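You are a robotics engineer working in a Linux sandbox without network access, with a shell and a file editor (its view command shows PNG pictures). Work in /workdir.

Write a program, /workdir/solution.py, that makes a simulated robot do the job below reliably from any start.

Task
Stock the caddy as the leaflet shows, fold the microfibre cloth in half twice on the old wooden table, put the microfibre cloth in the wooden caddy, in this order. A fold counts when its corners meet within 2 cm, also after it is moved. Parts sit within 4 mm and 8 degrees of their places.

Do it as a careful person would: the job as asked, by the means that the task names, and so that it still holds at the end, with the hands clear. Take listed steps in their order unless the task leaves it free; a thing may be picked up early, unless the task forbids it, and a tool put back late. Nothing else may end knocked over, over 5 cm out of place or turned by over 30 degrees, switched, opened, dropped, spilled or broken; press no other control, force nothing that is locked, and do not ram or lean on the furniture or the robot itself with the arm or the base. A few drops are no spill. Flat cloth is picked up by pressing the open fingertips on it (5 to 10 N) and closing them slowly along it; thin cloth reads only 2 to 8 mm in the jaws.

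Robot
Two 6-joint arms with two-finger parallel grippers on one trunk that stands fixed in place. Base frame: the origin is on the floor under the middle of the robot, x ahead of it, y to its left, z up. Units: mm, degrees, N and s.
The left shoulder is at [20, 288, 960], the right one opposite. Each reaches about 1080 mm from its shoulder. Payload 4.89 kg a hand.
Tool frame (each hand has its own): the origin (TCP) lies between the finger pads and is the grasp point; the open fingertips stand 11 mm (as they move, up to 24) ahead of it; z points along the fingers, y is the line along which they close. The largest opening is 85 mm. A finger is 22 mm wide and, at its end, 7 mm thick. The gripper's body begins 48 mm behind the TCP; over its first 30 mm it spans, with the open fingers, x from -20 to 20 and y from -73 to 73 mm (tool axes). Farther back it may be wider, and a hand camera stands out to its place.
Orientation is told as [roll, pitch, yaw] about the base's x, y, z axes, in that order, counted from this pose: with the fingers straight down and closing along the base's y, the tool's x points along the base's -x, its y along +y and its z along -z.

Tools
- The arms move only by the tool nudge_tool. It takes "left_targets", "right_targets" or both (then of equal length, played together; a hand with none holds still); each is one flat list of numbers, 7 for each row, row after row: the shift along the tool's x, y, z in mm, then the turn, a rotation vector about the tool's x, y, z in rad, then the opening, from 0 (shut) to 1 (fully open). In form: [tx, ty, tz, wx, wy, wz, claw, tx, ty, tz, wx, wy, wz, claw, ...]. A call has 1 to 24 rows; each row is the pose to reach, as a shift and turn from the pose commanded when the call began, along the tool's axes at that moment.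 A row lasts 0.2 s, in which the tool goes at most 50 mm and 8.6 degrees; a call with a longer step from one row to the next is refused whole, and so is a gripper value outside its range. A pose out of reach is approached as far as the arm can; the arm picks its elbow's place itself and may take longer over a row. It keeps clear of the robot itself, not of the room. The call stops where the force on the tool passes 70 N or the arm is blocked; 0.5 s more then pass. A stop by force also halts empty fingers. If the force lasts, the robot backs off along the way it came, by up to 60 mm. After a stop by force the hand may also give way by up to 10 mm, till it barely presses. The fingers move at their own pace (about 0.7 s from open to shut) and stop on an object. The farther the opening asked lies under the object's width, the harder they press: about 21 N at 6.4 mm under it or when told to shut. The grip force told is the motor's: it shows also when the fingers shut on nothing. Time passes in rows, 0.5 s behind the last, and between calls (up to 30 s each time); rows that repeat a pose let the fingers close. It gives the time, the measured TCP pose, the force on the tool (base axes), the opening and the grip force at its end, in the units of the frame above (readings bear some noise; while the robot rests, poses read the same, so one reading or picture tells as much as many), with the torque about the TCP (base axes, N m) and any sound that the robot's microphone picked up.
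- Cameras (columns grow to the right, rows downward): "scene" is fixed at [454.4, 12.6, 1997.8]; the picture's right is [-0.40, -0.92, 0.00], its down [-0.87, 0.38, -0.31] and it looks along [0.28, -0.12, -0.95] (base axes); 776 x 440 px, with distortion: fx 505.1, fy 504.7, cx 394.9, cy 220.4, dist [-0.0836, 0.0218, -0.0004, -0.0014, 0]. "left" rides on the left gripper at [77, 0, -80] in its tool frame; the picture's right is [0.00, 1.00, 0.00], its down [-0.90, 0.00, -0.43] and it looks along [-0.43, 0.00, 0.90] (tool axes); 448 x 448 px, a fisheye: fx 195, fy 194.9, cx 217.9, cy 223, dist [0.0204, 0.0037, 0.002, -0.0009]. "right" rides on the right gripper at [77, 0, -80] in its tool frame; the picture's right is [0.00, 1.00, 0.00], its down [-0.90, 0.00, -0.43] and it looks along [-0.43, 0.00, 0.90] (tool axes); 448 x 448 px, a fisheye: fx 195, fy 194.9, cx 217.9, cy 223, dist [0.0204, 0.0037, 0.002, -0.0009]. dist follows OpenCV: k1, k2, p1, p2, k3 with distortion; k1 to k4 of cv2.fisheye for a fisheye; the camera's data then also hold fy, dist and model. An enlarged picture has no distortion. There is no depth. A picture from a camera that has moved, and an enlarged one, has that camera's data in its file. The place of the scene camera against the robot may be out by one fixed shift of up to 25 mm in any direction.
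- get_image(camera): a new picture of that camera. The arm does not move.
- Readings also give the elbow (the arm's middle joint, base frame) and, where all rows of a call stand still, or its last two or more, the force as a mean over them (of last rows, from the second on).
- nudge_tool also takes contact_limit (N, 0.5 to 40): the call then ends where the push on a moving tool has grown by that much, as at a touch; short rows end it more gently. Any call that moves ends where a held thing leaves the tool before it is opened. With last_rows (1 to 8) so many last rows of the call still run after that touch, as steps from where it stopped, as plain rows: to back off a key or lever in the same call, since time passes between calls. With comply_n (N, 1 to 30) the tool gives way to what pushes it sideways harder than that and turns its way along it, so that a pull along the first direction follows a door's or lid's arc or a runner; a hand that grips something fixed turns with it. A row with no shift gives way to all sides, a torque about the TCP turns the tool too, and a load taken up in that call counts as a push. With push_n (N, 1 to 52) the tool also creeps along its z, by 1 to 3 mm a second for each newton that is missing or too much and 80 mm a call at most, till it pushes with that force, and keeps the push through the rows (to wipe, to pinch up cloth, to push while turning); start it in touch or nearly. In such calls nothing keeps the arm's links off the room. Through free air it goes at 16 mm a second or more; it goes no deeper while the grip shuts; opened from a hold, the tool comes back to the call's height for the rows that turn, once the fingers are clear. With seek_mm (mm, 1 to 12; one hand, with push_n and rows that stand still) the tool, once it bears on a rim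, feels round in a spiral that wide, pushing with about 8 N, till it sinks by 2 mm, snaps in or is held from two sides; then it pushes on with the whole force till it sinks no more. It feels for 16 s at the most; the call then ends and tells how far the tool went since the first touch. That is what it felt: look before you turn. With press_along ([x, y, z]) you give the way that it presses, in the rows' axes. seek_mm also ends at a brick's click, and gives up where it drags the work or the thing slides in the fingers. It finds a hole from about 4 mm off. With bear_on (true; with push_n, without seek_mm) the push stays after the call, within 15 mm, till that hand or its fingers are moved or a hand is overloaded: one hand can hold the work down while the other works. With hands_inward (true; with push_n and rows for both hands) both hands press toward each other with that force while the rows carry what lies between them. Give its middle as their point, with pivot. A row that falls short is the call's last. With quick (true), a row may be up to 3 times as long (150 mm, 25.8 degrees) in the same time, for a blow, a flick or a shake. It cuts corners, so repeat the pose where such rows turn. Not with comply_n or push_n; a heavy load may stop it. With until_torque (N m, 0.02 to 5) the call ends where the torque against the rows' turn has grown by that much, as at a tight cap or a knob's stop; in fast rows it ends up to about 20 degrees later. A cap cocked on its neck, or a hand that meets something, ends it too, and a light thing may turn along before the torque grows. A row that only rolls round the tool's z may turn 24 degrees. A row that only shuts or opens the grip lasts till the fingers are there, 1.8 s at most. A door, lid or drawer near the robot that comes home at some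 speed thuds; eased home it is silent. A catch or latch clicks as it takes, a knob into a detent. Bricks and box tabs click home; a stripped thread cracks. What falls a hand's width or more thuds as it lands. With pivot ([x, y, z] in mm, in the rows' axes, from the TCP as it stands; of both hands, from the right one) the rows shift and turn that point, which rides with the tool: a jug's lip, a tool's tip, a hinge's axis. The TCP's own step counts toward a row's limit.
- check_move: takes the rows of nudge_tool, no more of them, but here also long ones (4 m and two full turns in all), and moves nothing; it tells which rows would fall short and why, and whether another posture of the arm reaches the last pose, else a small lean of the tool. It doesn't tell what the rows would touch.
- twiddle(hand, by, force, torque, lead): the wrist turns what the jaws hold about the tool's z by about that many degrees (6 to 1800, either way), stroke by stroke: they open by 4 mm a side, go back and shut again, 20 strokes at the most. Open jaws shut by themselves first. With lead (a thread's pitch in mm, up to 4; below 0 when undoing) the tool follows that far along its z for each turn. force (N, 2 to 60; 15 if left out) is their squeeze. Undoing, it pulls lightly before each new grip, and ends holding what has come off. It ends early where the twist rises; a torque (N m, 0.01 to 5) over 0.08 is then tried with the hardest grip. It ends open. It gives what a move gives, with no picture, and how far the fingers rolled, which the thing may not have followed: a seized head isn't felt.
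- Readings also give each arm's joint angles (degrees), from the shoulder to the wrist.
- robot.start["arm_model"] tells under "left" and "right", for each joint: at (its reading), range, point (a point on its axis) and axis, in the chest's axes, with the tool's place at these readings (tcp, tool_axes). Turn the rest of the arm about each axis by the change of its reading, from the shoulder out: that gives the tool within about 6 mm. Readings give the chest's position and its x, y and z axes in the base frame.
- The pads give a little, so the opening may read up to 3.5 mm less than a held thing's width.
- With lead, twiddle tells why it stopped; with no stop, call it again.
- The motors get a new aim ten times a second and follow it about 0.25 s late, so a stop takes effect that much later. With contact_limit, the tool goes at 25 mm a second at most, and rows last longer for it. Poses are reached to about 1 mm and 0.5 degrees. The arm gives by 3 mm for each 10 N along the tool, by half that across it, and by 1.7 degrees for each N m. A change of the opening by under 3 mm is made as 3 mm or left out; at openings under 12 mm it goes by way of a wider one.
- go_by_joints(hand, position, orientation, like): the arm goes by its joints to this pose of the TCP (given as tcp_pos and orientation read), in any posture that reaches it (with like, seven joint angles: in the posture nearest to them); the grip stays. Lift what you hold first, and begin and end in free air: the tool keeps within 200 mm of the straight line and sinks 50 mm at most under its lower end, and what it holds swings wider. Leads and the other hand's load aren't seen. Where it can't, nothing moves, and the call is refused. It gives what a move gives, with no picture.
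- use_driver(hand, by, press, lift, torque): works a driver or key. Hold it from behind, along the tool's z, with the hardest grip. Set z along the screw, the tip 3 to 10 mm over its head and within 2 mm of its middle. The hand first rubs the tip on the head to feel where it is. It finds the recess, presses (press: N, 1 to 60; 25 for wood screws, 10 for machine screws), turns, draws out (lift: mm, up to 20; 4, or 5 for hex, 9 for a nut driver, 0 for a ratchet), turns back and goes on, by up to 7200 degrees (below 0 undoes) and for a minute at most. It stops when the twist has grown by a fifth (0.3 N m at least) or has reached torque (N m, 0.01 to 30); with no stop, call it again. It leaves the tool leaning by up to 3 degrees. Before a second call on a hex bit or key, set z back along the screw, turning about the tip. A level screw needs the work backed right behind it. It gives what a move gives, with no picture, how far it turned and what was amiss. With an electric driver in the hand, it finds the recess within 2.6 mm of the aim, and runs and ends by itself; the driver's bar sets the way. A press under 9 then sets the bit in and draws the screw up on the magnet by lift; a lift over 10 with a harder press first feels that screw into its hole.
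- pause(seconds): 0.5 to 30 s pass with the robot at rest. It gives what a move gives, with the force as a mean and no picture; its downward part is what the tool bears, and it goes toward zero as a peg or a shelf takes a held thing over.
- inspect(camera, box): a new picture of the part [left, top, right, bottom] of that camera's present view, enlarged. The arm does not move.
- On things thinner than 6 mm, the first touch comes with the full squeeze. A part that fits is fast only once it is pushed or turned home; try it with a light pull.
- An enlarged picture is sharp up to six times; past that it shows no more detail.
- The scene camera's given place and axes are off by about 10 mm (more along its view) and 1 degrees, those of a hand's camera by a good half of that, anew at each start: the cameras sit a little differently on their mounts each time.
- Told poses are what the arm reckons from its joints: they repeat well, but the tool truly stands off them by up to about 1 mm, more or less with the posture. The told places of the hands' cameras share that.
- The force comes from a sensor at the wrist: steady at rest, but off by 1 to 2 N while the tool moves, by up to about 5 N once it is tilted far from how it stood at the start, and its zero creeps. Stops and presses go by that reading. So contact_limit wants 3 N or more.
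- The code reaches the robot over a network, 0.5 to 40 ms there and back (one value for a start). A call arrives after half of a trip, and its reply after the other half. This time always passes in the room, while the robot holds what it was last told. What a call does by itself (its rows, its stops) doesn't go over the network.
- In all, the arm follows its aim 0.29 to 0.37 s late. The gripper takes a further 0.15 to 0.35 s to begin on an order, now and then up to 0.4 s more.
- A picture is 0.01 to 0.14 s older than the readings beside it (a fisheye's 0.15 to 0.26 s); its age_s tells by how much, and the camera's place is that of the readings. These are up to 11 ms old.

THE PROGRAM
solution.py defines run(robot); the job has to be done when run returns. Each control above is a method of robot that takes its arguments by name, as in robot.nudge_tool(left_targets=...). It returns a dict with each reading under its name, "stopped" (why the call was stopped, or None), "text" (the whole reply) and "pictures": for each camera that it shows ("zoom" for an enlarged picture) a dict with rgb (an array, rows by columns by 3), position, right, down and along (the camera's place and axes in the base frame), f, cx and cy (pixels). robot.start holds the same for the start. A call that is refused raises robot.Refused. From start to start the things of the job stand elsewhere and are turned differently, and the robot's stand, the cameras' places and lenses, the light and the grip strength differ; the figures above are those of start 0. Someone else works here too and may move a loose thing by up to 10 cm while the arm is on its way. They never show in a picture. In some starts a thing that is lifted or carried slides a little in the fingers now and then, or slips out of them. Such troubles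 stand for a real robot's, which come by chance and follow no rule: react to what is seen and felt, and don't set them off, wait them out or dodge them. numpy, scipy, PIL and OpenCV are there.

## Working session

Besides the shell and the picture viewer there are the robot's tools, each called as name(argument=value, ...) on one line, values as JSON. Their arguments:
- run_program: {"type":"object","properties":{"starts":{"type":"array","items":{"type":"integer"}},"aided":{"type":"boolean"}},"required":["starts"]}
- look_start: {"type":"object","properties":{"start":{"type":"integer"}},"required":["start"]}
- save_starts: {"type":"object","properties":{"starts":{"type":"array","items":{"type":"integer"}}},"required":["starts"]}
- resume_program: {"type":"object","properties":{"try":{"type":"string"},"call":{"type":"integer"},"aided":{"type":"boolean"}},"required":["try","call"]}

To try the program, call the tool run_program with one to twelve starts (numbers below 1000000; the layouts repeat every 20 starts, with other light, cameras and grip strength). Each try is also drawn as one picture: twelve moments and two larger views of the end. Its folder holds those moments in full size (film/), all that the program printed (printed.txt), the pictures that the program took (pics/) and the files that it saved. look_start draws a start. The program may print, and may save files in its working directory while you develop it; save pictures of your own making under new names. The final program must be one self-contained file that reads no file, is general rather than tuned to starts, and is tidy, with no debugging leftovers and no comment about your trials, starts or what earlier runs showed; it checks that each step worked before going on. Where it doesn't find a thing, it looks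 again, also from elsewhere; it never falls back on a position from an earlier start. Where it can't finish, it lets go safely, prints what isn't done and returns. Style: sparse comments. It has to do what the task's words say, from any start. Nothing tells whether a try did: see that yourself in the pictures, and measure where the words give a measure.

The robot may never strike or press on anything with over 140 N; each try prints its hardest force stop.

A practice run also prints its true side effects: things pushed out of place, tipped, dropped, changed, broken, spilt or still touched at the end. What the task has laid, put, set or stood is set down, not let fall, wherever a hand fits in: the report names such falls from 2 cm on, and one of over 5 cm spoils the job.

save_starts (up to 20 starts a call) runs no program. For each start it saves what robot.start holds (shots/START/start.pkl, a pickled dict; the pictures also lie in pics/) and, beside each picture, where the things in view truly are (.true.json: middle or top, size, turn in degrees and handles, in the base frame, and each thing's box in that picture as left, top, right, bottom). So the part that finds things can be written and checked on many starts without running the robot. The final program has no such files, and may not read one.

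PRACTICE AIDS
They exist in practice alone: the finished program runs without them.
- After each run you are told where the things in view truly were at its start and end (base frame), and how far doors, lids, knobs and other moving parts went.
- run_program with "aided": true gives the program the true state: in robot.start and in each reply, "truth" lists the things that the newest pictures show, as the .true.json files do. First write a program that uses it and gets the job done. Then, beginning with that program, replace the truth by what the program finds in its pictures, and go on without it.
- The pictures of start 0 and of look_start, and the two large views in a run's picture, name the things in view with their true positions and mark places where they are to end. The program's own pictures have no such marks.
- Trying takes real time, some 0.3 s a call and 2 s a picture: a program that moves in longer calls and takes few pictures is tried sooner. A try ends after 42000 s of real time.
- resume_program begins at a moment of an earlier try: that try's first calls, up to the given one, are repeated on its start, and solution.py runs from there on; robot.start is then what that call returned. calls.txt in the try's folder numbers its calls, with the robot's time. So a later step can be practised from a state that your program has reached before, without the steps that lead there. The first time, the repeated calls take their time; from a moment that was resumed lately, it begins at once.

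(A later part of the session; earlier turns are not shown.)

```bash
cd /workdir && cat dev/j74.py; sed -n 1,400p solution.py
```

```text
import numpy as np
exec(open('/workdir/dev/j28.py').read().split("\nR={")[0])
R={672:([648,-145,-90],[[767,-202,786],[770,-87,782],[724,-145,812],[716,-221,807],[785,-144,815],[716,-69,809]],[[510,-212,769],[523,-218,777],[516,-217,759],[513,-214,764]]),
673:([654,-129,-90],[[774,-186,786],[775,-70,782],[729,-129,812],[722,-205,807],[791,-128,815],[721,-53,809]],[[514,-197,769],[526,-202,777],[520,-201,759],[517,-198,764]]),
674:([731,-182,-88],[[853,-234,786],[849,-119,782],[806,-179,812],[802,-255,807],[869,-177,815],[797,-104,809]],[[590,-259,767],[601,-265,776],[605,-264,759],[595,-252,763]]),
675:([641,-94,-90],[[763,-152,786],[762,-34,782],[717,-93,812],[710,-169,807],[779,-92,815],[709,-17,809]],[[505,-169,768],[515,-171,777],[514,-172,759],[512,-168,764]]),
676:([661,-150,-94],[[776,-216,786],[787,-101,782],[736,-155,812],[724,-231,807],[798,-159,815],[734,-79,809]],[[523,-219,767],[535,-219,777],[536,-216,759],[531,-218,764]]),
677:([695,-102,-90],[[814,-161,786],[817,-46,782],[771,-103,812],[763,-179,807],[833,-102,815],[764,-27,809]],[[553,-181,767],[564,-182,777],[566,-180,759],[558,-175,763]]),
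679:([762,-96,-91],[[881,-158,786],[884,-42,782],[838,-99,812],[828,-175,807],[900,-98,815],[832,-23,809]],[[614,-165,767],[624,-167,777],[627,-167,759],[619,-160,763]]),
680:([730,-178,-90],[[849,-237,786],[852,-120,782],[806,-178,812],[799,-255,807],[867,-178,815],[800,-102,809]],[[588,-252,765],[601,-253,776],[605,-253,759],[598,-250,763]]),
681:([698,-47,-90],[[817,-106,786],[821,10,782],[774,-48,812],[766,-124,807],[835,-47,815],[767,28,809]],[[561,-120,768],[575,-112,777],[570,-113,759],[567,-123,763]]),
682:([631,-246,-91],[[750,-307,786],[755,-190,782],[707,-247,812],[699,-324,807],[768,-247,815],[701,-171,809]],[[492,-316,768],[502,-317,778],[503,-318,759],[499,-312,764]]),
683:([668,-184,-92],[[784,-247,786],[793,-132,782],[744,-187,812],[734,-264,807],[805,-190,815],[741,-111,809]],[[527,-251,769],[539,-254,777],[536,-249,759],[534,-248,764]])}
for s,(c,i,k) in R.items(): show(s,k); seats(s,np.array(c,float),i)
"""Stock the caddy as its leaflet shows, fold the cloth in half twice and lay it in the caddy."""
from collections import namedtuple
from contextlib import suppress
from functools import partial

import cv2
import numpy as np
from scipy.ndimage import gaussian_filter1d, maximum_filter
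from scipy.optimize import least_squares
from scipy.sparse import coo_matrix
from scipy.sparse.csgraph import dijkstra
from scipy.spatial.distance import cdist
from scipy.spatial.transform import Rotation as Rot

HANDS = ('left', 'right')
BASES = {'left': np.array([60.0, 420.0, 960.0]), 'right': np.array([60.0, -420.0, 960.0])}
OUTWARD = {'left': np.array([0.0, 130.0, 0.0]), 'right': np.array([0.0, -130.0, 0.0])}
UP = np.array([0.0, 0.0, 1.0])
TABLE = 750.0
RIM, FLOOR = TABLE + 30, TABLE + 6
LIFT = 20.0
ABOVE_ALL = TABLE + 140

# In the leaflet's order. hole: x, y, radius in the caddy's frame (x toward the holes).
# parts: stacked cylinders (from, to, radius, colour). hold: height and width where it is gripped.
Kind = namedtuple('Kind', 'name hole hold parts')
KINDS = [
    Kind('screw jar', (120, -58, 28), (44, 56),
         ((1.5, 27.5, 27, 'orange'), (27.5, 49, 27.2, 'any'), (49, 52, 26, 'orange'), (52, 59, 28, 'orange'),
          (59, 61, 26.5, 'orange'))),
    Kind('grease tub', (122, 58, 24), (40, 48),
         ((1.5, 44, 23, 'green'), (44, 50, 24, 'green'), (50, 52, 22.5, 'green'))),
    Kind('cleaner can', (76, 0, 20), (76, 38),
         ((1.5, 87, 19, 'blue'), (87, 90, 17, 'blue'), (90, 109, 18, 'white'), (109, 112, 15.6, 'white'))),
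    Kind('oil bottle', (69, -76, 16), (52, 30),
         ((1.5, 68, 15, 'yellow'), (68, 79.5, 7.7, 'red'), (79.5, 90, 3.6, 'red'), (90, 102, 1.8, 'red'))),
    Kind('torch', (138, 1, 14), (99, 31),
         ((1.5, 94, 13, 'black'), (94, 116, 15.5, 'black'), (116, 117.5, 13, 'white'))),
    Kind('brush', (69, 76, 12), (51, 22),
         ((1.5, 61, 11, 'red'), (61, 75.5, 10.3, 'steel'), (75.5, 87, 10.5, 'grey'), (87, 96, 11.5, 'grey'),
          (96, 107, 8.7, 'grey'))),
]
# Hue rises from the first figure to the second and falls from the third to the fourth; then saturation's rise.
HUES = {'red': (-20, -8, 12, 17, (0.3, 0.5)), 'orange': (8, 13, 23, 28, (0.2, 0.45)),
        'yellow': (34, 39, 54, 64, (0.52, 0.66)), 'green': (70, 100, 165, 185, (0.08, 0.2)),
        'blue': (192, 206, 235, 255, (0.14, 0.3))}


class Failed(Exception):
    """The job can't go on."""


class Retry(Exception):
    """This attempt at a step came to nothing."""


def unit(v):
    v = np.asarray(v, float)
    return v / np.maximum(np.linalg.norm(v, axis=-1, keepdims=True), 1e-9)


def at(p, z):
    return np.array([p[0], p[1], z], float)


def apart(P, q):
    """Level distance."""
    return np.linalg.norm(np.asarray(P)[..., :2] - np.asarray(q)[..., :2], axis=-1)


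def turn(deg, axis=UP):
    return Rot.from_rotvec(unit(axis) * np.radians(deg)).as_matrix()


def tool(yaw=0.0, pitch=0.0, roll=0.0):
    return Rot.from_euler('xyz', [roll, pitch, yaw], degrees=True).as_matrix() @ np.diag([-1.0, 1.0, -1.0])


def rotvec(R):
    return Rot.from_matrix(R).as_rotvec()


def heading(v):
    return float(np.degrees(np.arctan2(v[1], v[0])))


def ramp(x, a, b):
    return np.clip((x - a) / (b - a), 0, 1)


def grid(*axes):
    return np.stack(np.meshgrid(*axes, indexing='ij'), -1).astype(float)


def ring(n):
    a = np.linspace(0, 2 * np.pi, n, endpoint=False)
    return np.c_[np.cos(a), np.sin(a), np.zeros(n)]


def tips(width):
    """How far the fingertips stand ahead of the TCP."""
    return float(np.interp(width, [0, 21, 42, 64, 85], [24, 24, 22.1, 17.7, 10.7]))


def hand_boxes(width):
    """Fingertips, fingers, links, body, wrist and camera as boxes in the tool's frame."""
    w, t = width / 2, tips(width)
    return np.array([[[-12, w, t - 10], [12, w + 8, t]],
                     [[-12, -w - 8, t - 10], [12, -w, t]],
                     [[-12, w, t - 38], [12, w + 13, t - 10]],
                     [[-12, -w - 13, t - 38], [12, -w, t - 10]],
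                     [[-20, w + 1, -48], [20, w + 29, t - 36]],
                     [[-20, -w - 29, -48], [20, -w - 1, t - 36]],
                     [[-20, -73, -78], [20, 73, -48]],
                     [[-38, -65, -110], [38, 65, -78]],
                     [[-54, -45, -290], [45, 45, -78]],
                     [[38, -26, -120], [102, 26, -58]]], float)


def underhang(R, width):
    """How far the hand reaches below the TCP."""
    boxes = hand_boxes(width)
    return -np.minimum(boxes[:, 0] * R[2], boxes[:, 1] * R[2]).sum(1).min()


def wrist(hand, p, R):
    """The two joints behind the hand, the link that leads on from them and the normal of the arm's plane."""
    side = 1 if hand == 'left' else -1
    w = p - 242 * R[:, 2] - BASES[hand]
    a = np.arctan2(w[..., 1], w[..., 0]) + side * np.arcsin(134 / np.maximum(np.hypot(w[..., 0], w[..., 1]), 134))
    across = np.stack([-np.sin(a), np.cos(a), 0 * a], -1)
    link = unit(np.cross(R[:, 2], across))
    return BASES[hand] + w - 100 * link + np.array([0 * across, 134 * side * across]), link, across


def posture(hand, p, R):
    """The arm's spare reach, its wrist roll and its wrist bend (degrees) at a pose of the TCP."""
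    joints, link, across = wrist(hand, p, R)
    arm = joints[1] - BASES[hand]
    spare = np.minimum(817 - np.linalg.norm(arm, axis=-1), (arm * np.cross(across, UP)).sum(-1) - 130)
    return spare, np.degrees(np.arctan2(link @ R[:, 1], -link @ R[:, 0])), np.degrees(np.arccos(across @ R[:, 2]))


def reachable(hand, p, R, spare=6):
    left, roll, bend = posture(hand, p, R)
    return (left > spare) & (np.abs(roll) < 164 + 8 * (spare < 4)) & (np.abs(bend - 90) < 62 + 4 * (spare < 4))


def leaned(hand, p, R, pivot=None):
    """The pose, tipped about a point (the fingertips) toward the arm's base as far as it takes to be in reach."""
    pivot = p + tips(0) * R[:, 2] if pivot is None else pivot
    for angle in range(0, 37, 2):
        S = turn(angle, np.cross(UP, BASES[hand] - p))
        if reachable(hand, pivot + S @ (p - pivot), S @ R):
            break
    return pivot + S @ (p - pivot), S @ R


def clearance(p, R, width, points):
    """Least distance, up to 40, of the right hand and wrist from the points and from just under the table's top."""
    joints = wrist('right', p, R)[0]
    least = min(40.0, p[2] - underhang(R, width) - TABLE + 8, joints[:, 2].min() - 62 - TABLE,
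                cdist(joints, points).min() - 62)
    q = (points - p) @ R
    q = q[(np.abs(q[:, 0] - 24) < 120) & (np.abs(q[:, 1]) < 115) & (q[:, 2] < 65)]
    boxes = hand_boxes(width)
    d = np.abs(q[:, None] - boxes.mean(1)) - (boxes[:, 1] - boxes[:, 0]) / 2
    return (np.linalg.norm(np.maximum(d, 0), axis=2) + np.minimum(d.max(2), 0)).min(initial=least)


def way(hand, p0, R0, p1, R1):
    """A straight move that turns about the upright the way the wrist allows: pose(t), length, angle."""
    q = Rot.from_matrix(R1 @ R0.T).as_quat()
    twist = (np.degrees(2 * np.arctan2(q[2], q[3])) + 180) % 360 - 180
    wanted = posture(hand, p0, R0)[1] - posture(hand, p1, R1)[1]
    twist += 360 * np.round((wanted - twist) / 360)
    lean = rotvec(R0.T @ turn(-twist) @ R1)
    shift = np.asarray(p1, float) - p0

    def pose(t):
        return p0 + t * shift, turn(t * twist) @ R0 @ Rot.from_rotvec(t * lean).as_matrix()

    return pose, np.linalg.norm(shift), abs(twist) + np.degrees(np.linalg.norm(lean))


def hand_cloud(width):
    return np.vstack([grid(*(np.linspace(a, b, int((b - a) / 9) + 2) for a, b in box.T)).reshape(-1, 3)
                      for box in hand_boxes(width)])


def lowest_levels(tops, cell, shape):
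    """For each cell of a height map, the least height of the shape's origin that keeps it on top."""
    shape = shape[np.argsort(shape[:, 2])]
    offsets, first = np.unique(np.round(shape[:, :2] / cell).astype(int), axis=0, return_index=True)
    pad = np.abs(offsets).max()
    padded, levels = np.pad(tops, pad), np.zeros_like(tops)
    for (i, j), z in zip(offsets + pad, shape[first, 2]):
        np.maximum(levels, padded[i:i + tops.shape[0], j:j + tops.shape[1]] - np.float32(z), out=levels)
    return levels


def cheapest_path(costs, heights, start, end):
    """The indices of the cheapest path through a grid of (turn, x, y); climbing counts as way."""
    index = np.arange(costs.size).reshape(costs.shape)
    cuts = {-1: (slice(1, None), slice(None, -1)), 0: (slice(None), slice(None)), 1: (slice(None, -1), slice(1, None))}
    weights, rows, columns = [], [], []
    for step in ((1, 0, 0), (0, 1, 0), (0, 0, 1), (0, 1, 1), (0, 1, -1)):
        a, b = zip(*(cuts[s] for s in step))
        weight = (costs[a] + costs[b]) * (np.linalg.norm(step) + np.abs(heights[a] - heights[b]))
        for values, part in ((weights, weight), (rows, index[a]), (columns, index[b])):
            values.append(part[np.isfinite(weight)])
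    graph = coo_matrix((np.concatenate(weights), (np.concatenate(rows), np.concatenate(columns))), (costs.size,) * 2)
    before = dijkstra(graph.tocsr(), False, index[end], True)[1]
    path = [index[start]]
    while before[path[-1]] >= 0:
        path.append(before[path[-1]])
    return np.unravel_index(path, costs.shape) if path[-1] == index[end] else None


def route(start, end, shape, points, ground, margin, nearest):
    """Poses that take a shape in the right hand from start to above end, low over the ground and round the points."""
    (p0, R0), (p1, R1) = start, end
    pose, _, angle = way('right', p0, R0, p1, R1)
    poses = [pose(t) for t in np.linspace(0, 1, int(angle / 10) + 2)]
    cell, low, high = max(4, margin / 2), np.minimum(p0, p1), np.maximum(p0, p1)
    cells = grid(*(np.arange(a - 300, b + 300, cell) for a, b in zip(low[:2], high[:2])), [0])[:, :, 0]

    def index(P):
        steps = np.round((P - cells[0, 0])[..., :2] / cell).astype(int)
        return tuple(np.clip(steps, 0, np.array(cells.shape[:2]) - 1).T)

    tops, k = ground(cells).astype('f4'), 2 * int(margin / cell) + 1
    under = cv2.erode(tops, np.ones((7, 7), 'u1'))
    np.maximum.at(tops, index(points), points[:, 2])
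    tops = cv2.dilate(tops, cv2.getStructuringElement(cv2.MORPH_ELLIPSE, (k, k)))
    corner = [min(low[0] - cell, max(nearest, low[0] - 150)), low[1] - 15, 0]
    allowed = ((cells >= corner) & (cells <= high + 120)).all(-1)
    levels, costs = np.zeros((2, len(poses), *tops.shape), 'f4')
    ball = 62 * unit(grid(np.arange(-8, 9), np.arange(-8, 9), [-4]).reshape(-1, 3))
    for i, (p, R) in enumerate(poses):
        joints = [joint - p + ball for joint in wrist('right', p, R)[0]]
        levels[i] = lowest_levels(tops, cell, np.vstack([shape @ R.T, *joints])) + LIFT
        bottom = levels[i] + (shape @ R[2]).min()
        ok = allowed & (bottom < ABOVE_ALL + 25)
        ok[ok] = reachable('right', cells[ok] + np.outer(levels[i][ok], UP), R, 2)
        costs[i] = np.where(ok, 1 + np.maximum(bottom - under, LIFT) / 6, np.inf)
    path = cheapest_path(costs, levels / cell, (0, *index(p0)), (len(poses) - 1, *index(p1)))
    if path is None:
        return None
    places = np.vstack([p0, cells[path[1:]][1:-1], p1])
    heights = maximum_filter(levels[path], 5, mode='nearest')
    return [(at(places[i], heights[i]), poses[path[0][i]][1]) for i in [*range(0, len(heights) - 1, 2), -1]]


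class Boxes:
    """Boxes in a frame, as something that hides the view."""

    def __init__(self, p, R, boxes):
        self.p, self.R, self.boxes = p, R, np.array(boxes, float)

    def blocks(self, eye, P, grow=0.0):
        o, d = (eye - self.p) @ self.R, (P - eye) @ self.R
        d = np.where(np.abs(d) < 1e-6, 1e-6, d)
        hit = np.zeros(P.shape[:-1], bool)
        for low, high in self.boxes:
            a, b = (low - grow - o) / d, (high + grow - o) / d
            enter, leave = np.minimum(a, b).max(-1), np.maximum(a, b).min(-1)
            hit |= (enter <= leave) & (enter <= 1) & (leave >= 0)
        return hit


class View:
    """A picture with its camera. fix: how that camera truly sits (shift, turn), in its own axes."""

    def __init__(self, pic, fix, hand=None):
        self.pic, self.hand = pic, hand
        self.rgb = np.asarray(pic['rgb'])
        self.f = np.array([pic['f'], pic.get('fy', pic['f'])], float)
        self.c = np.array([pic['cx'], pic['cy']]) - 0.5
        self.fisheye = pic.get('model') == 'fisheye'
        self.told = Rot.from_matrix(np.array([pic[k] for k in ('right', 'down', 'along')], float).T)
        self.tone = np.sqrt(self.rgb.astype('f4'))
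        self.tints = None
        self.mount(fix)

    def mount(self, fix):
        self.eye = np.asarray(self.pic['position'], float) + self.told.apply(fix[:3])
        self.axes = (self.told * Rot.from_rotvec(fix[3:])).as_matrix()

    def project(self, P):
        d = (P - self.eye) @ self.axes
        if self.fisheye:
            r = np.maximum(np.hypot(d[..., 0], d[..., 1]), 1e-9)
            a = np.minimum(np.arctan2(r, d[..., 2]), 1.5)
            s = a * np.polyval([*self.pic['dist'][::-1], 1], a * a) / r
        else:
            s = 1 / np.maximum(d[..., 2], 1e-3)
        return d[..., :2] * s[..., None] * self.f + self.c

    def inside(self, uv):
        ok = ((uv > 4) & (uv < np.array(self.rgb.shape[1::-1]) - 5)).all(-1)
        return ok & (np.linalg.norm(uv - self.c, axis=-1) < 212) if self.fisheye else ok

    def sees(self, P, things=()):
        """Which points are in the picture, hidden neither by the hand nor by the things."""
        p, R, width = self.hand
        ok = self.inside(self.project(P)) & ~Boxes(p, R, hand_boxes(width)[:-1]).blocks(self.eye, P)
        for thing in things:
            ok &= ~thing.blocks(self.eye, P, 1.5)
        return ok

    def flat(self, image, P):
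        uv = self.project(P).astype('f4')
        return cv2.remap(image, uv[..., 0], uv[..., 1], cv2.INTER_LINEAR, borderMode=cv2.BORDER_REPLICATE)

    def tint(self, colour):
        """How well each pixel fits a colour, from 0 to 1."""
        if self.tints is None:
            h, s, v = cv2.split(cv2.cvtColor(cv2.GaussianBlur(self.rgb.astype('f4') / 255, (0, 0), 0.6),
                                             cv2.COLOR_RGB2HSV))
            h, burnt, v = (h + 60) % 360 - 60, ramp(v, 0.9, 0.97), v / np.percentile(v, 85)
            self.tints = {name: ramp(h, a, b) * ramp(h, d, c) * ramp(s, *strong) * ramp(v, 0.06, 0.14)
                          for name, (a, b, c, d, strong) in HUES.items()}
            light_yellow = burnt * ramp(h, 48, 54) * ramp(h, 68, 62) * ramp(s, 0.14, 0.28)
            self.tints.update(white=ramp(s, 0.36, 0.16) * ramp(v, 0.25, 0.55), any=np.ones_like(v),
                              black=ramp(v, 0.5, 0.33) * ramp(s, 0.55, 0.38), pale=1 - s,
                              grey=ramp(v, 0.85, 0.55) * ramp(s * ramp(v, 0, 0.3), 0.4, 0.24),
                              steel=1 - 0.8 * self.tints['red'], burnt=burnt * ramp(s, 0.45, 0.3),
                              yellow=np.maximum(self.tints['yellow'], light_yellow))
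        return self.tints[colour]

    def shows(self, colour, P):
        uv = np.clip(np.round(self.project(P)).astype(int), 0, np.array(self.rgb.shape[1::-1]) - 1)
        return self.tint(colour)[uv[..., 1], uv[..., 0]]

    def edges(self, P, T, reach, image=None):
        """The strongest edge within reach (px) of each point, across its tangent: place, normal, strength."""
        uv = self.project(P)
        t = unit(self.project(P + 0.2 * T) - uv)
        n = t[:, ::-1] * [1, -1]
        s = np.arange(-reach - 2.5, reach + 2.6, 0.5)
        cut = 0
        for k in (-1, 0, 1):
            q = ((uv + k * t)[:, None] + n[:, None] * s[:, None]).astype('f4')
            cut = cut + cv2.remap(self.tone if image is None else image, q[..., 0], q[..., 1], cv2.INTER_CUBIC,
                                  borderMode=cv2.BORDER_REPLICATE) / 3
        g = np.linalg.norm(np.atleast_3d(gaussian_filter1d(cut, 1.5, axis=1, order=1)), axis=2)
        peaks = g * (g >= maximum_filter(g, (1, 3))) * np.exp(-0.5 * (s / reach) ** 2)
        i = np.argmax(peaks[:, 4:-4], 1) + 4
        a, b, c = (g[np.arange(len(i)), i + k] for k in (-1, 0, 1))
        off = s[i] + 0.5 * np.clip(0.5 * (a - c) / np.minimum(a - 2 * b + c, -1e-6), -1, 1)
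        return uv + n * off[:, None], n, b * (b >= np.maximum(a, c))

    def contrast(self, P, T, shifts):
        """For each shift of the points, how much of them lies on edges along their tangents, from 0 to 1."""
        step = max(1.0, 1.2 * self.f[0] / np.linalg.norm(P.mean(0) - self.eye))
        n = unit(self.project(P + 0.2 * T) - self.project(P))[:, ::-1] * [step, -step]
        uv = self.project(P + shifts[:, None])
        a, b = (cv2.remap(self.tone, *cv2.split((uv + s * n).astype('f4')), cv2.INTER_LINEAR,
                          borderMode=cv2.BORDER_REPLICATE) for s in (-1, 1))
        change = np.linalg.norm(a - b, axis=2)
        return (change / (change + 1.2)).mean(1)

    def misfit(self, P, found, normals):
        return ((self.project(P) - found) * normals).sum(1)

    def support(self, P, T, mm=0.7):
        """How well an edge bears out each point, from 0 to 1."""
        slack = max(0.8, mm * self.f[0] / np.median(np.linalg.norm(P - self.eye, axis=1)))
        found, n, strength = self.edges(P, T, 3 * slack)
        return ramp(strength, 0.04, 0.14) * ramp(np.abs(self.misfit(P, found, n)), 1.6 * slack, 0.6 * slack)


def solve(residuals, x, scale=0.7):
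    """Least squares that shrugs off outliers."""
    for loss in ('soft_l1', 'cauchy'):
        x = x + least_squares(lambda d: residuals(x + d), np.zeros(len(x)), loss=loss, f_scale=scale,
                              x_scale='jac', max_nfev=25).x
    return x


def track(view, pose, outline, place, reaches, prior=None):
    """Fits pose to the picture's edges. outline(pose) gives model points and tangents, place their frame."""
    for reach in reaches:
        P, T = outline(pose)
        if len(P) < 12:
            break
        o, R = place(pose)
        scale = view.f[0] / np.median(np.linalg.norm(o + P @ R.T - view.eye, axis=1))
        found, n, strength = view.edges(o + P @ R.T, T @ R.T, max(1.5, reach * scale))
        weight = ramp(strength, 0.03, 0.15)

        def residuals(q):
            o, R = place(q)
            return np.r_[weight * view.misfit(o + P @ R.T, found, n), prior(q) if prior else []]

        pose = solve(residuals, pose, max(0.6, 0.25 * scale))
    return pose
```

```bash
cd /workdir && sed -n 400,820p solution.py
```

```text
def caddy_frame(pose):
    return np.array([pose[0], pose[1], pose[3]]), turn(pose[2])


def caddy_edges(filled):
    """Points and tangents of the edges of the caddy's top."""
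    P, T = [], []
    for kind in KINDS:
        if kind not in filled:
            x, y, r = kind.hole
            P.append([x, y, 0] + r * ring(40))
            T.append(np.cross(UP, ring(40)))
    for x0, x1, y in ((-160, 160, 103), (-154, 45, 97)):
        corners = np.array([[x0, -y, 0], [x1, -y, 0], [x1, y, 0], [x0, y, 0]], float)
        for a, b in zip(corners, np.roll(corners, -1, 0)):
            P.append(np.linspace(a, b, int(np.linalg.norm(b - a) / 5))[1:-1])
            T.append(np.tile(unit(b - a), (len(P[-1]), 1)))
    return np.vstack(P), np.vstack(T)


def caddy_guesses(view, near, span, filled, things, height):
    """The likeliest poses (x, y, yaw, height) of the caddy within span of a point."""
    cell, pad = 2.0, 100
    steps = np.arange(-int(span / cell) - pad, int(span / cell) + pad + 1) * cell
    G = grid(near[0] + steps, near[1] + steps, [height])[:, :, 0]
    seen = view.sees(G, things).astype('f4')
    flat = cv2.GaussianBlur(view.flat(view.tone, G), (0, 0), 0.7)
    gx, gy = np.gradient(flat, axis=(0, 1))
    energy = (gx * gx + gy * gy).sum(2) + 0.05
    fields = [cv2.GaussianBlur(f.sum(2) / energy * seen, (0, 0), 0.7) for f in (gx * gx - gy * gy, 2 * gx * gy)]
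    P, T = caddy_edges(filled)
    guesses = []
    for yaw in np.arange(-42, 42.1, 1.5):
        i, j = np.round((P @ turn(yaw).T)[:, :2] / cell + pad).astype(int).T
        t = T @ turn(yaw).T
        masks = np.zeros((3, 2 * pad + 1, 2 * pad + 1), 'f4')
        masks[:, i, j] = t[:, 1] ** 2 - t[:, 0] ** 2, -2 * t[:, 0] * t[:, 1], np.ones(len(t))
        a, b, count = (cv2.matchTemplate(f, m, cv2.TM_CCORR) for f, m in zip(fields + [seen], masks))
        score = (a + b) / np.maximum(count, 0.45 * len(P))
        for _ in range(2):
            i, j = np.unravel_index(score.argmax(), score.shape)
            guesses.append((score[i, j], np.r_[G[i + pad, j + pad, :2], yaw, height]))
            score[max(i - 2, 0):i + 3, max(j - 2, 0):j + 3] = 0
    return [pose for _, pose in sorted(guesses, key=lambda g: -g[0])[:4]]


def fit_caddy(view, pose, filled, things, loose=False):
    """Refines a pose of the caddy (its height too, if loose) and rates it from 0 to 1."""
    P, T = caddy_edges(filled)

    def outline(q):
        o, R = caddy_frame(q)
        ok = view.sees(o + P @ R.T, things)
        return P[ok], T[ok]

    height = pose[3]
    pose = track(view, pose, outline, lambda q: caddy_frame(q if loose else [*q[:3], height]),
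                 (5, 4, 3, 2, 1.5) if loose else (2.5, 2, 1.2), lambda q: [0.01 * (q[3] - height)])
    (p, t), (o, R) = outline(pose), caddy_frame(pose)
    if len(p) < 40:
        return pose, 0.0
    return pose, view.support(o + p @ R.T, t @ R.T, 1.2 if loose else 0.7).sum() / max(len(p), 0.3 * len(P))


def find_caddy(view, near, span, filled=(), things=(), height=RIM, loose=False):
    guesses = caddy_guesses(view, near, span, filled, things, height)
    return max((fit_caddy(view, g, filled, things, loose) for g in guesses), key=lambda fit: fit[1])


def calibrate(views, poses):
    """The camera's true mounting and the caddy's pose from several views of it, with the share of edges that agree."""
    P, T = caddy_edges(())
    poses = list(poses)
    x = np.r_[np.zeros(6), np.mean(poses, 0)]
    for reach in (4, 2.5):
        marks = []
        for view, pose in zip(views, poses):
            o, R = caddy_frame(pose)
            ok = view.sees(o + P @ R.T)
            found, n, strength = view.edges(o + P[ok] @ R.T, T[ok] @ R.T, reach)
            marks.append((P[ok][strength > 0.08], found[strength > 0.08], n[strength > 0.08]))

        def residuals(x):
            o, R = caddy_frame(x[6:])
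            for view in views:
                view.mount(x[:6] * MOUNT)
            return np.concatenate([v.misfit(o + p @ R.T, found, n) for v, (p, found, n) in zip(views, marks)])

        x = solve(residuals, x)
        agree = np.split(np.abs(residuals(x)) < 1.5, np.cumsum([len(m[0]) for m in marks])[:-1])
        poses = [x[6:]] * len(views)
    return x[:6] * MOUNT, x[6:], min(a.mean() for a in agree)


MOUNT = np.array([1, 1, 1, 0.003, 0.003, 0.003])


SIDEWAYS = grid(np.arange(-8, 9, 2), np.arange(-8, 9, 2), [0]).reshape(-1, 3)
STANDING, LYING, LEANING = np.array([[9, 9, 0, 0, 0], [5, 0, 5, 0, 6], [5, 3, 5, 6, 6]])


def upright(axis):
    """A frame whose z is the axis."""
    x = unit(np.cross([0.0, 1.0, 0.0] if abs(axis[2]) > 0.8 else UP, axis))
    return np.c_[x, np.cross(axis, x), axis]


class Thing:
    """One of the round items, by the middle of its foot and its axis."""

    def __init__(self, kind, foot, axis=UP):
        self.kind, self.foot, self.axis = kind, np.array(foot, float), unit(axis)
        self.frame = upright(self.axis)
        self.length = kind.parts[-1][1]
        self.radius = max(part[2] for part in kind.parts)
        self.middle = self.foot + self.axis * self.length / 2
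        self.stands = self.axis[2] > 0.96

    def moved(self, p, R):
        return Thing(self.kind, p + R @ self.foot, R @ self.axis)

    def pointed(self, axis):
        return Thing(self.kind, self.middle - axis * self.length / 2, axis)

    def cloud(self):
        P = [[0, 0, z] + r * ring(int(r) + 6) for a, b, r, _ in self.kind.parts
             for z in np.linspace(a, b, int((b - a) / 9) + 2)]
        P += [[0, 0, z] + r * ring(int(r) + 1) for z in (0, self.length) for r in (0, self.kind.parts[-1][2] / 2)]
        return self.foot + np.vstack(P) @ self.frame.T

    def blocks(self, eye, P, grow=0.0, reach=1.0):
        """Which lines of sight from the eye to the points pass through it."""
        o, d = (eye - self.foot) @ self.frame, (P - eye) @ self.frame
        dz = np.where(np.abs(d[..., 2]) < 1e-6, 1e-6, d[..., 2])
        closest = -(d[..., :2] @ o[:2]) / np.maximum((d[..., :2] ** 2).sum(-1), 1e-9)
        hit = np.zeros(P.shape[:-1], bool)
        for a, b, r, _ in self.kind.parts:
            ta, tb = (a - grow - o[2]) / dz, (b + grow - o[2]) / dz
            lo, hi = np.maximum(np.minimum(ta, tb), 0), np.minimum(np.maximum(ta, tb), reach)
            t = np.clip(closest, lo, hi)[..., None]
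            hit |= (lo < hi) & (np.linalg.norm(o[:2] + t * d[..., :2], axis=-1) < r + grow)
        return hit

    def outline(self, view, things=()):
        """Points and tangents, in its own frame, of its contour and of the borders between its colours."""
        eye = (view.eye - self.foot) @ self.frame
        P, T, border = [], [], []
        parts = self.kind.parts
        for i, (a, b, r, colour) in enumerate(parts):
            n = ring(int(3 * r) + 4)
            for z, other in ((a, parts[max(i - 1, 0)][3]), (b, colour)):
                P.append([0, 0, z] + r * n)
                T.append(np.cross(UP, n))
                border += [other != colour] * len(n)
            if np.hypot(*eye[:2]) > r + 1:
                angle = np.degrees(np.arccos(r / np.hypot(*eye[:2])))
                count = max(0, int((b - a) / 2.5))
                for side in (-1, 1):
                    edge = r * turn(heading(eye) + side * angle)[:, 0]
                    P.append(edge + np.linspace(a, b, count + 2)[1:-1, None] * UP)
                    T.append(np.tile(UP, (count, 1)))
                    border += [False] * count
        P, T = np.vstack(P), np.vstack(T)
        W = self.foot + P @ self.frame.T
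        ok = np.where(border, ~self.blocks(view.eye, W, -0.1), ~self.blocks(view.eye, W, -0.1, 9.0))
        ok &= view.sees(W, things)
        return P[ok], T[ok]

    def skin(self):
        """Points, normals, areas and colours of its surface, in its own frame."""
        P, N, area, colours = [], [], [], []
        parts = self.kind.parts
        for a, b, r, colour in parts:
            count = int((b - a) / 10) + 1
            for z in np.linspace(a, b, 2 * count + 1)[1::2]:
                P.append([0, 0, z] + 0.9 * r * ring(8))
                N.append(ring(8))
                area += [(b - a) / count * r * np.pi / 4] * 8
                colours += [colour if b - a >= 2 else 'any'] * 8
        for (_, _, r, colour), z, side in ((parts[0], 0, -1), (parts[-1], self.length, 1)):
            P.append([0, 0, z] + 0.75 * r * ring(8))
            N.append(np.tile(side * UP, (8, 1)))
            area += [r * r * np.pi / 8] * 8
            colours += [colour] * 8
        return np.vstack(P), np.vstack(N), np.array(area), colours


def fit_thing(view, thing, slack, things=(), reaches=(3, 2, 1.2)):
    """Refines a thing's pose from its edges. slack: how far it may shift and tilt along its own axes."""
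    def place(q):
        q = q * slack
        return thing.foot + thing.frame @ q[:3], thing.frame @ Rot.from_rotvec([q[3] / 60, q[4] / 60, 0]).as_matrix()

    def outline(q):
        o, R = place(q)
        now = Thing(thing.kind, o, R[:, 2])
        return [v @ now.frame.T @ R for v in now.outline(view, things)]

    o, R = place(track(view, np.zeros(5), outline, place, reaches, lambda q: np.repeat(0.4 * q, 12)))
    return Thing(thing.kind, o, R[:, 2])


def colour_match(views, kind, feet, axis, things=()):
    """How well the pictures' colours fit the item at each of these feet, from 0 to 1."""
    model = Thing(kind, np.zeros(3), axis)
    P, N, area, colours = model.skin()
    level = np.round(2 * P[:, 2] / model.length).astype(int)
    P, N, ends, colours = P @ model.frame.T, N @ model.frame.T, N[:, 2] != 0, np.array(colours)
    spine = feet[:, None] + np.outer([0.1, 0.5, 0.9], axis) * model.length
    groups = [(name, end, (colours == name) & (ends == end))
              for name in set(colours) - {'any'} for end in (False, True)]
    hits, shown, weights = np.zeros((3, len(groups), len(feet)))
    around, count = np.zeros((2, len(feet)))
    for view in views:
        line = view.eye - spine[:, 1]
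        size = (view.f[0] / np.linalg.norm(line, axis=1)) ** 2
        line = unit(line)
        side = unit(np.cross(axis, line) + 1e-6)[:, None]
        seen = view.sees(spine + model.radius * np.cross(side, axis), things)
        weight = np.maximum(line @ N.T - 0.25, 0) * area * size[:, None]
        for i, (name, end, group) in enumerate(groups):
            w = weight[:, group] * seen[:, level[group]]
            glare = 0.25 * (end and name in HUES)
            if name in HUES and abs(axis[2]) < 0.5:
                glare = np.maximum(glare, 0.65 * view.shows('burnt', feet[:, None] + P[group]))
            hits[i] += (w * np.maximum(view.shows(name, feet[:, None] + P[group]), glare)).sum(1)
            shown[i] += w.sum(1)
            weights[i] += weight[:, group].sum(1) + 0.03 * (not end) * area[group].sum() * size
        side = side * (model.radius + 7)
        out = view.shows(kind.parts[0][3], np.concatenate([spine + side, spine - side], 1))
        around += (out * np.tile(seen, 2)).mean(1)
        count += seen.mean(1)
    share = np.sqrt(weights) / np.maximum(np.sqrt(weights).sum(0), 1e-6)
    match = np.exp((share * np.log(0.02 + (hits + 0.01 * weights) / (shown + 0.05 * weights + 1e-6))).sum(0))
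    return match * (1 - 0.6 * around / np.maximum(count, 1e-6)) * ramp(count, 0.3, 0.9)


def edge_match(view, thing, things=()):
    P, T = thing.outline(view, things)
    return view.support(thing.foot + P @ thing.frame.T, T @ thing.frame.T).mean() if len(P) > 15 else 0.0


def settle(views, thing, shifts, things):
    """Tries small shifts of a guess against colours and edges: rating, thing and the picture that shows it best."""
    outlines = [thing.outline(view, things) for view in views]
    i = np.argmax([len(P) * v.f[0] / np.linalg.norm(v.eye - thing.middle) for v, (P, _) in zip(views, outlines)])
    view, (P, T) = views[i], outlines[i]
    if len(P) < 15:
        return 0.0, thing, view
    edges = view.contrast(thing.foot + P @ thing.frame.T, T @ thing.frame.T, shifts)
    rating = edges * np.sqrt(colour_match(views, thing.kind, thing.foot + shifts, thing.axis, things))
    return rating.max(), Thing(thing.kind, thing.foot + shifts[rating.argmax()], thing.axis), view


def swing(views, thing, things):
    """Settles a guess of a lying item at the best heading near its own."""
    return max((settle(views, thing.pointed(turn(yaw) @ thing.axis), SIDEWAYS / 2, things)
                for yaw in range(-9, 10, 3)), key=lambda r: r[0])


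def best_thing(views, kind, guesses, things, keep=10):
    """The best of the guesses, a list of (feet, axis), fitted to the pictures, and its rating from 0 to 1."""
    ranked = []
    for feet, axis in guesses:
        match = colour_match(views, kind, feet, axis, things) if len(feet) else np.zeros(1)
        for _ in range(8):
            i = match.argmax()
            if match[i] > 0.15:
                ranked.append((match[i], Thing(kind, feet[i], axis)))
                match = match * (np.linalg.norm(feet - feet[i], axis=1) > 14)
    ranked.sort(key=lambda r: -r[0])
    ranked = sorted((settle(views, thing, SIDEWAYS, things) for _, thing in ranked[:keep]), key=lambda r: -r[0])
    if all(thing.stands for _, thing, _ in ranked):
        ranked = ranked[:3]
    else:
        ranked = sorted((swing(views, thing.pointed(end * thing.axis), things)
                         for _, thing, _ in ranked[:6] for end in (1, -1)), key=lambda r: -r[0])[:6]
    best = None, 0.0
    for rough, thing, view in ranked:
        if rough > 0.75 * ranked[0][0]:
            rise = abs(thing.axis[2])
            thing = fit_thing(view, thing, STANDING if rise > 0.9 else LYING if rise < 0.1 else LEANING, things)
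            colours = colour_match(views, kind, thing.foot[None], thing.axis, things)[0]
            best = max(best, (thing, colours * edge_match(view, thing, things)), key=lambda b: b[1])
    return best


def fallen(kind, spots, ground):
    """Guesses for an item that lies, leans or stands on its head with its middle over one of the spots."""
    length = kind.parts[-1][1]
    along, radii = np.array([(z - length / 2, r) for a, b, r, _ in kind.parts for z in (a, (a + b) / 2, b)]).T
    guesses = [(spots + length * UP, -UP)] if length < 70 else []
    for yaw, rise in grid(np.arange(0, 360, 15), [-18, 0, 18]).reshape(-1, 2):
        axis = turn(yaw) @ turn(rise, [0, -1, 0])[:, 0]
        under = ground(spots[:, None] + np.outer(along, axis))
        middles = np.c_[spots[:, :2], (under + radii - along * axis[2]).max(1)]
        guesses.append((middles[(rise == 0) | (rise * (under[:, -1] - under[:, 0]) > 0)] - axis * length / 2, axis))
    return guesses


def held_thing(view, held, things):
    """Where the held item lies in the tool's frame now, and a rating: it may have slid or swung in the fingers."""
    p, R, _ = view.hand
    kind = held.kind
    grip = held.foot - held.axis * (held.foot[2] - 14) / held.axis[2] if held.axis[2] < -0.7 else held.middle
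    best = held, 0.0
    for swings, sides in (([-5, -2.5, 0, 2.5, 5], [0]), (np.arange(-40, 41, 5), np.arange(-12, 13, 3))):
        guesses = [held.moved(p, R)]
        for swing in swings:
            S = turn(swing, [0, 1, 0])
            thing = held.moved(grip - S @ grip, S)
            slides = grid(np.arange(kind.hold[0] - held.length - 8, 7), sides).reshape(-1, 2)
            slides = slides @ [thing.axis, np.cross([0, 1, 0], thing.axis)] @ R.T
            guesses.append(settle([view], thing.moved(p, R), slides, things)[:2])
        for thing in guesses[:1] + [g[1] for g in sorted(guesses[1:], key=lambda g: -g[0])[:3]]:
            for slack in ([1, 1, 1, 0, 0], [1, 1, 1, 0.6, 0.6]):
                thing = fit_thing(view, thing, np.array(slack), things, (2, 1.2))
                colours = colour_match([view], kind, thing.foot[None], thing.axis, things)[0]
                now = thing.moved(-p @ R, R.T)
                rating = edge_match(view, thing, things) * np.sqrt(colours)
                rating -= min(0.12, 1.2 * np.linalg.norm(now.axis - held.axis))
                best = max(best, (now, rating), key=lambda b: b[1])
        if best[1] > 0.5:
            break
    return best


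class Caddy:
    def __init__(self, pose):
        self.pose = np.array(pose, float)
        self.top, self.frame = caddy_frame(self.pose)

    def point(self, x, y, z):
        return at(self.top + self.frame @ [x, y, 0], z)

    def seated(self, kind):
        return Thing(kind, self.point(*kind.hole[:2], FLOOR))

    def ground(self, P):
        """The height of the wood under the points, with the holes taken as closed."""
        x, y = np.moveaxis((P - self.top) @ self.frame, -1, 0)[:2]
        within = (x > -154) & (x < 45) & (np.abs(y) < 97)
        return np.where(within, FLOOR, np.where((np.abs(x) < 160) & (np.abs(y) < 103), RIM, TABLE))

    def blocks(self, eye, P, grow=0.0):
        hit = np.zeros(P.shape[:-1], bool)
        for z in (RIM - 1, RIM - 9, RIM - 17):
            t = (eye[2] - z) / np.maximum(eye[2] - P[..., 2:], 1)
            hit |= (P[..., 2] < z - grow) & (self.ground(eye + t * (P - eye)) > z)
        return hit

    def cloud(self):
        P = caddy_edges(())[0]
        P = np.vstack([P, P - 13 * UP, grid(np.arange(50, 160, 9), np.arange(-99, 100, 9), [0]).reshape(-1, 3)])
        return at(self.top, RIM) + P @ self.frame.T


def page(across, up):
    """Points of the leaflet's front page, from the middle of its footprint."""
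    across, up = np.broadcast_arrays(np.asarray(across, float), np.asarray(up, float))
    return np.stack([96 * up - 88, 210 * across, 265 * up], -1).reshape(-1, 3)


def find_leaflet(views, near):
    """The middle and the turn of the leaflet that stands behind the caddy, and a rating."""
    t = np.linspace(0, 1, 9)
    inner = np.vstack([page(1.9 * t - 0.95, 0.03), page(-0.965, 0.8 * t), page(0.965, 0.8 * t)])
    outer = np.vstack([page(1.9 * t - 0.95, 0.0) - [14, 0, 0], page(-1.07, 0.8 * t), page(1.07, 0.8 * t)])
    feet = near + grid(np.arange(220, 560, 8), np.arange(-160, 480, 8), [0]).reshape(-1, 3)
    best = -1.0, None, None
    for yaw in range(-27, 28, 3):
        total, count = np.zeros((2, len(feet)))
        for view in views:
            A, B = (feet[:, None] + P @ turn(yaw).T for P in (inner, outer))
            seen = view.sees(A[:, 1::3]).repeat(3, 1)
            a, b = (view.flat(view.tint('pale'), P) for P in (A, B))
            total += (seen * view.shows('white', A) * np.tanh((a - b) / 0.08)).sum(1)
            count += seen.sum(1)
        rating = total / (count + 15)
        if rating.max() > best[0]:
            best = rating.max(), feet[rating.argmax()], yaw
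    return best[1], best[2], best[0]


def leaflet_cloud(foot, yaw):
    front = page(*np.meshgrid(np.linspace(-1.02, 1.02, 36), np.linspace(0, 1, 24))) - [5, 0, 0]
    return foot + np.vstack([front, front[np.abs(front[:, 1]) > 205] * [-1, 1, 1]]) @ turn(yaw).T


def find_edge(views, caddy):
    """The x of the table's near edge, and a rating."""
    xs = np.arange(caddy.top[0] - 420, caddy.top[0] - 140)
    G = grid(xs, caddy.top[1] + np.arange(-160, 480, 8), [TABLE])[:, :, 0]
    total, count = np.zeros((2, len(xs)))
    for view in views:
        seen = view.sees(G, [caddy])
        near, far = (sum(view.flat(view.tone[..., 0], G + [s * d, 0, 0]) for d in (2, 5, 9)) / 3 for s in (-1, 1))
        total += (seen * np.tanh((far - near) / 2)).sum(1)
        count += seen.sum(1)
    rating = gaussian_filter1d(total / (count + 20), 2)
    return float(xs[rating.argmax()]), rating.max()


def find_cloth(view, near, things):
    """The cloth's outline, and the share of it that is in plain view."""
    steps = np.arange(-330, 331)
    G = grid(near[0] + steps, near[1] + steps, [TABLE + 8])[:, :, 0]
    blue = view.flat(view.tone[..., 2] - view.tone[..., 0], G)
    seen = cv2.resize(view.sees(G[::4, ::4], things).astype('u1'), blue.shape, interpolation=cv2.INTER_NEAREST)
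    sure = (view.flat(view.tint('blue'), G) > 0.7) & (seen > 0)
    if sure.sum() < 3000:
        return None, 0.0
    mask = view.flat(cv2.dilate(view.tint('blue'), np.ones((5, 5))), G) > 0.8
    mask &= blue > 0.3 * np.median(blue[sure]) - 0.3
    mask = cv2.morphologyEx(mask.astype('u1') * seen, cv2.MORPH_OPEN, np.ones((5, 5), 'u1'))
    contours = [c[:, 0] for c in cv2.findContours(mask, cv2.RETR_EXTERNAL, cv2.CHAIN_APPROX_NONE)[0]
                if cv2.contourArea(c) > 3000]
    if not contours:
        return None, 0.0
    j, i = max(contours, key=lambda c: cv2.contourArea(c) * np.exp(-np.linalg.norm(c.mean(0) - 330) / 150)).T
```

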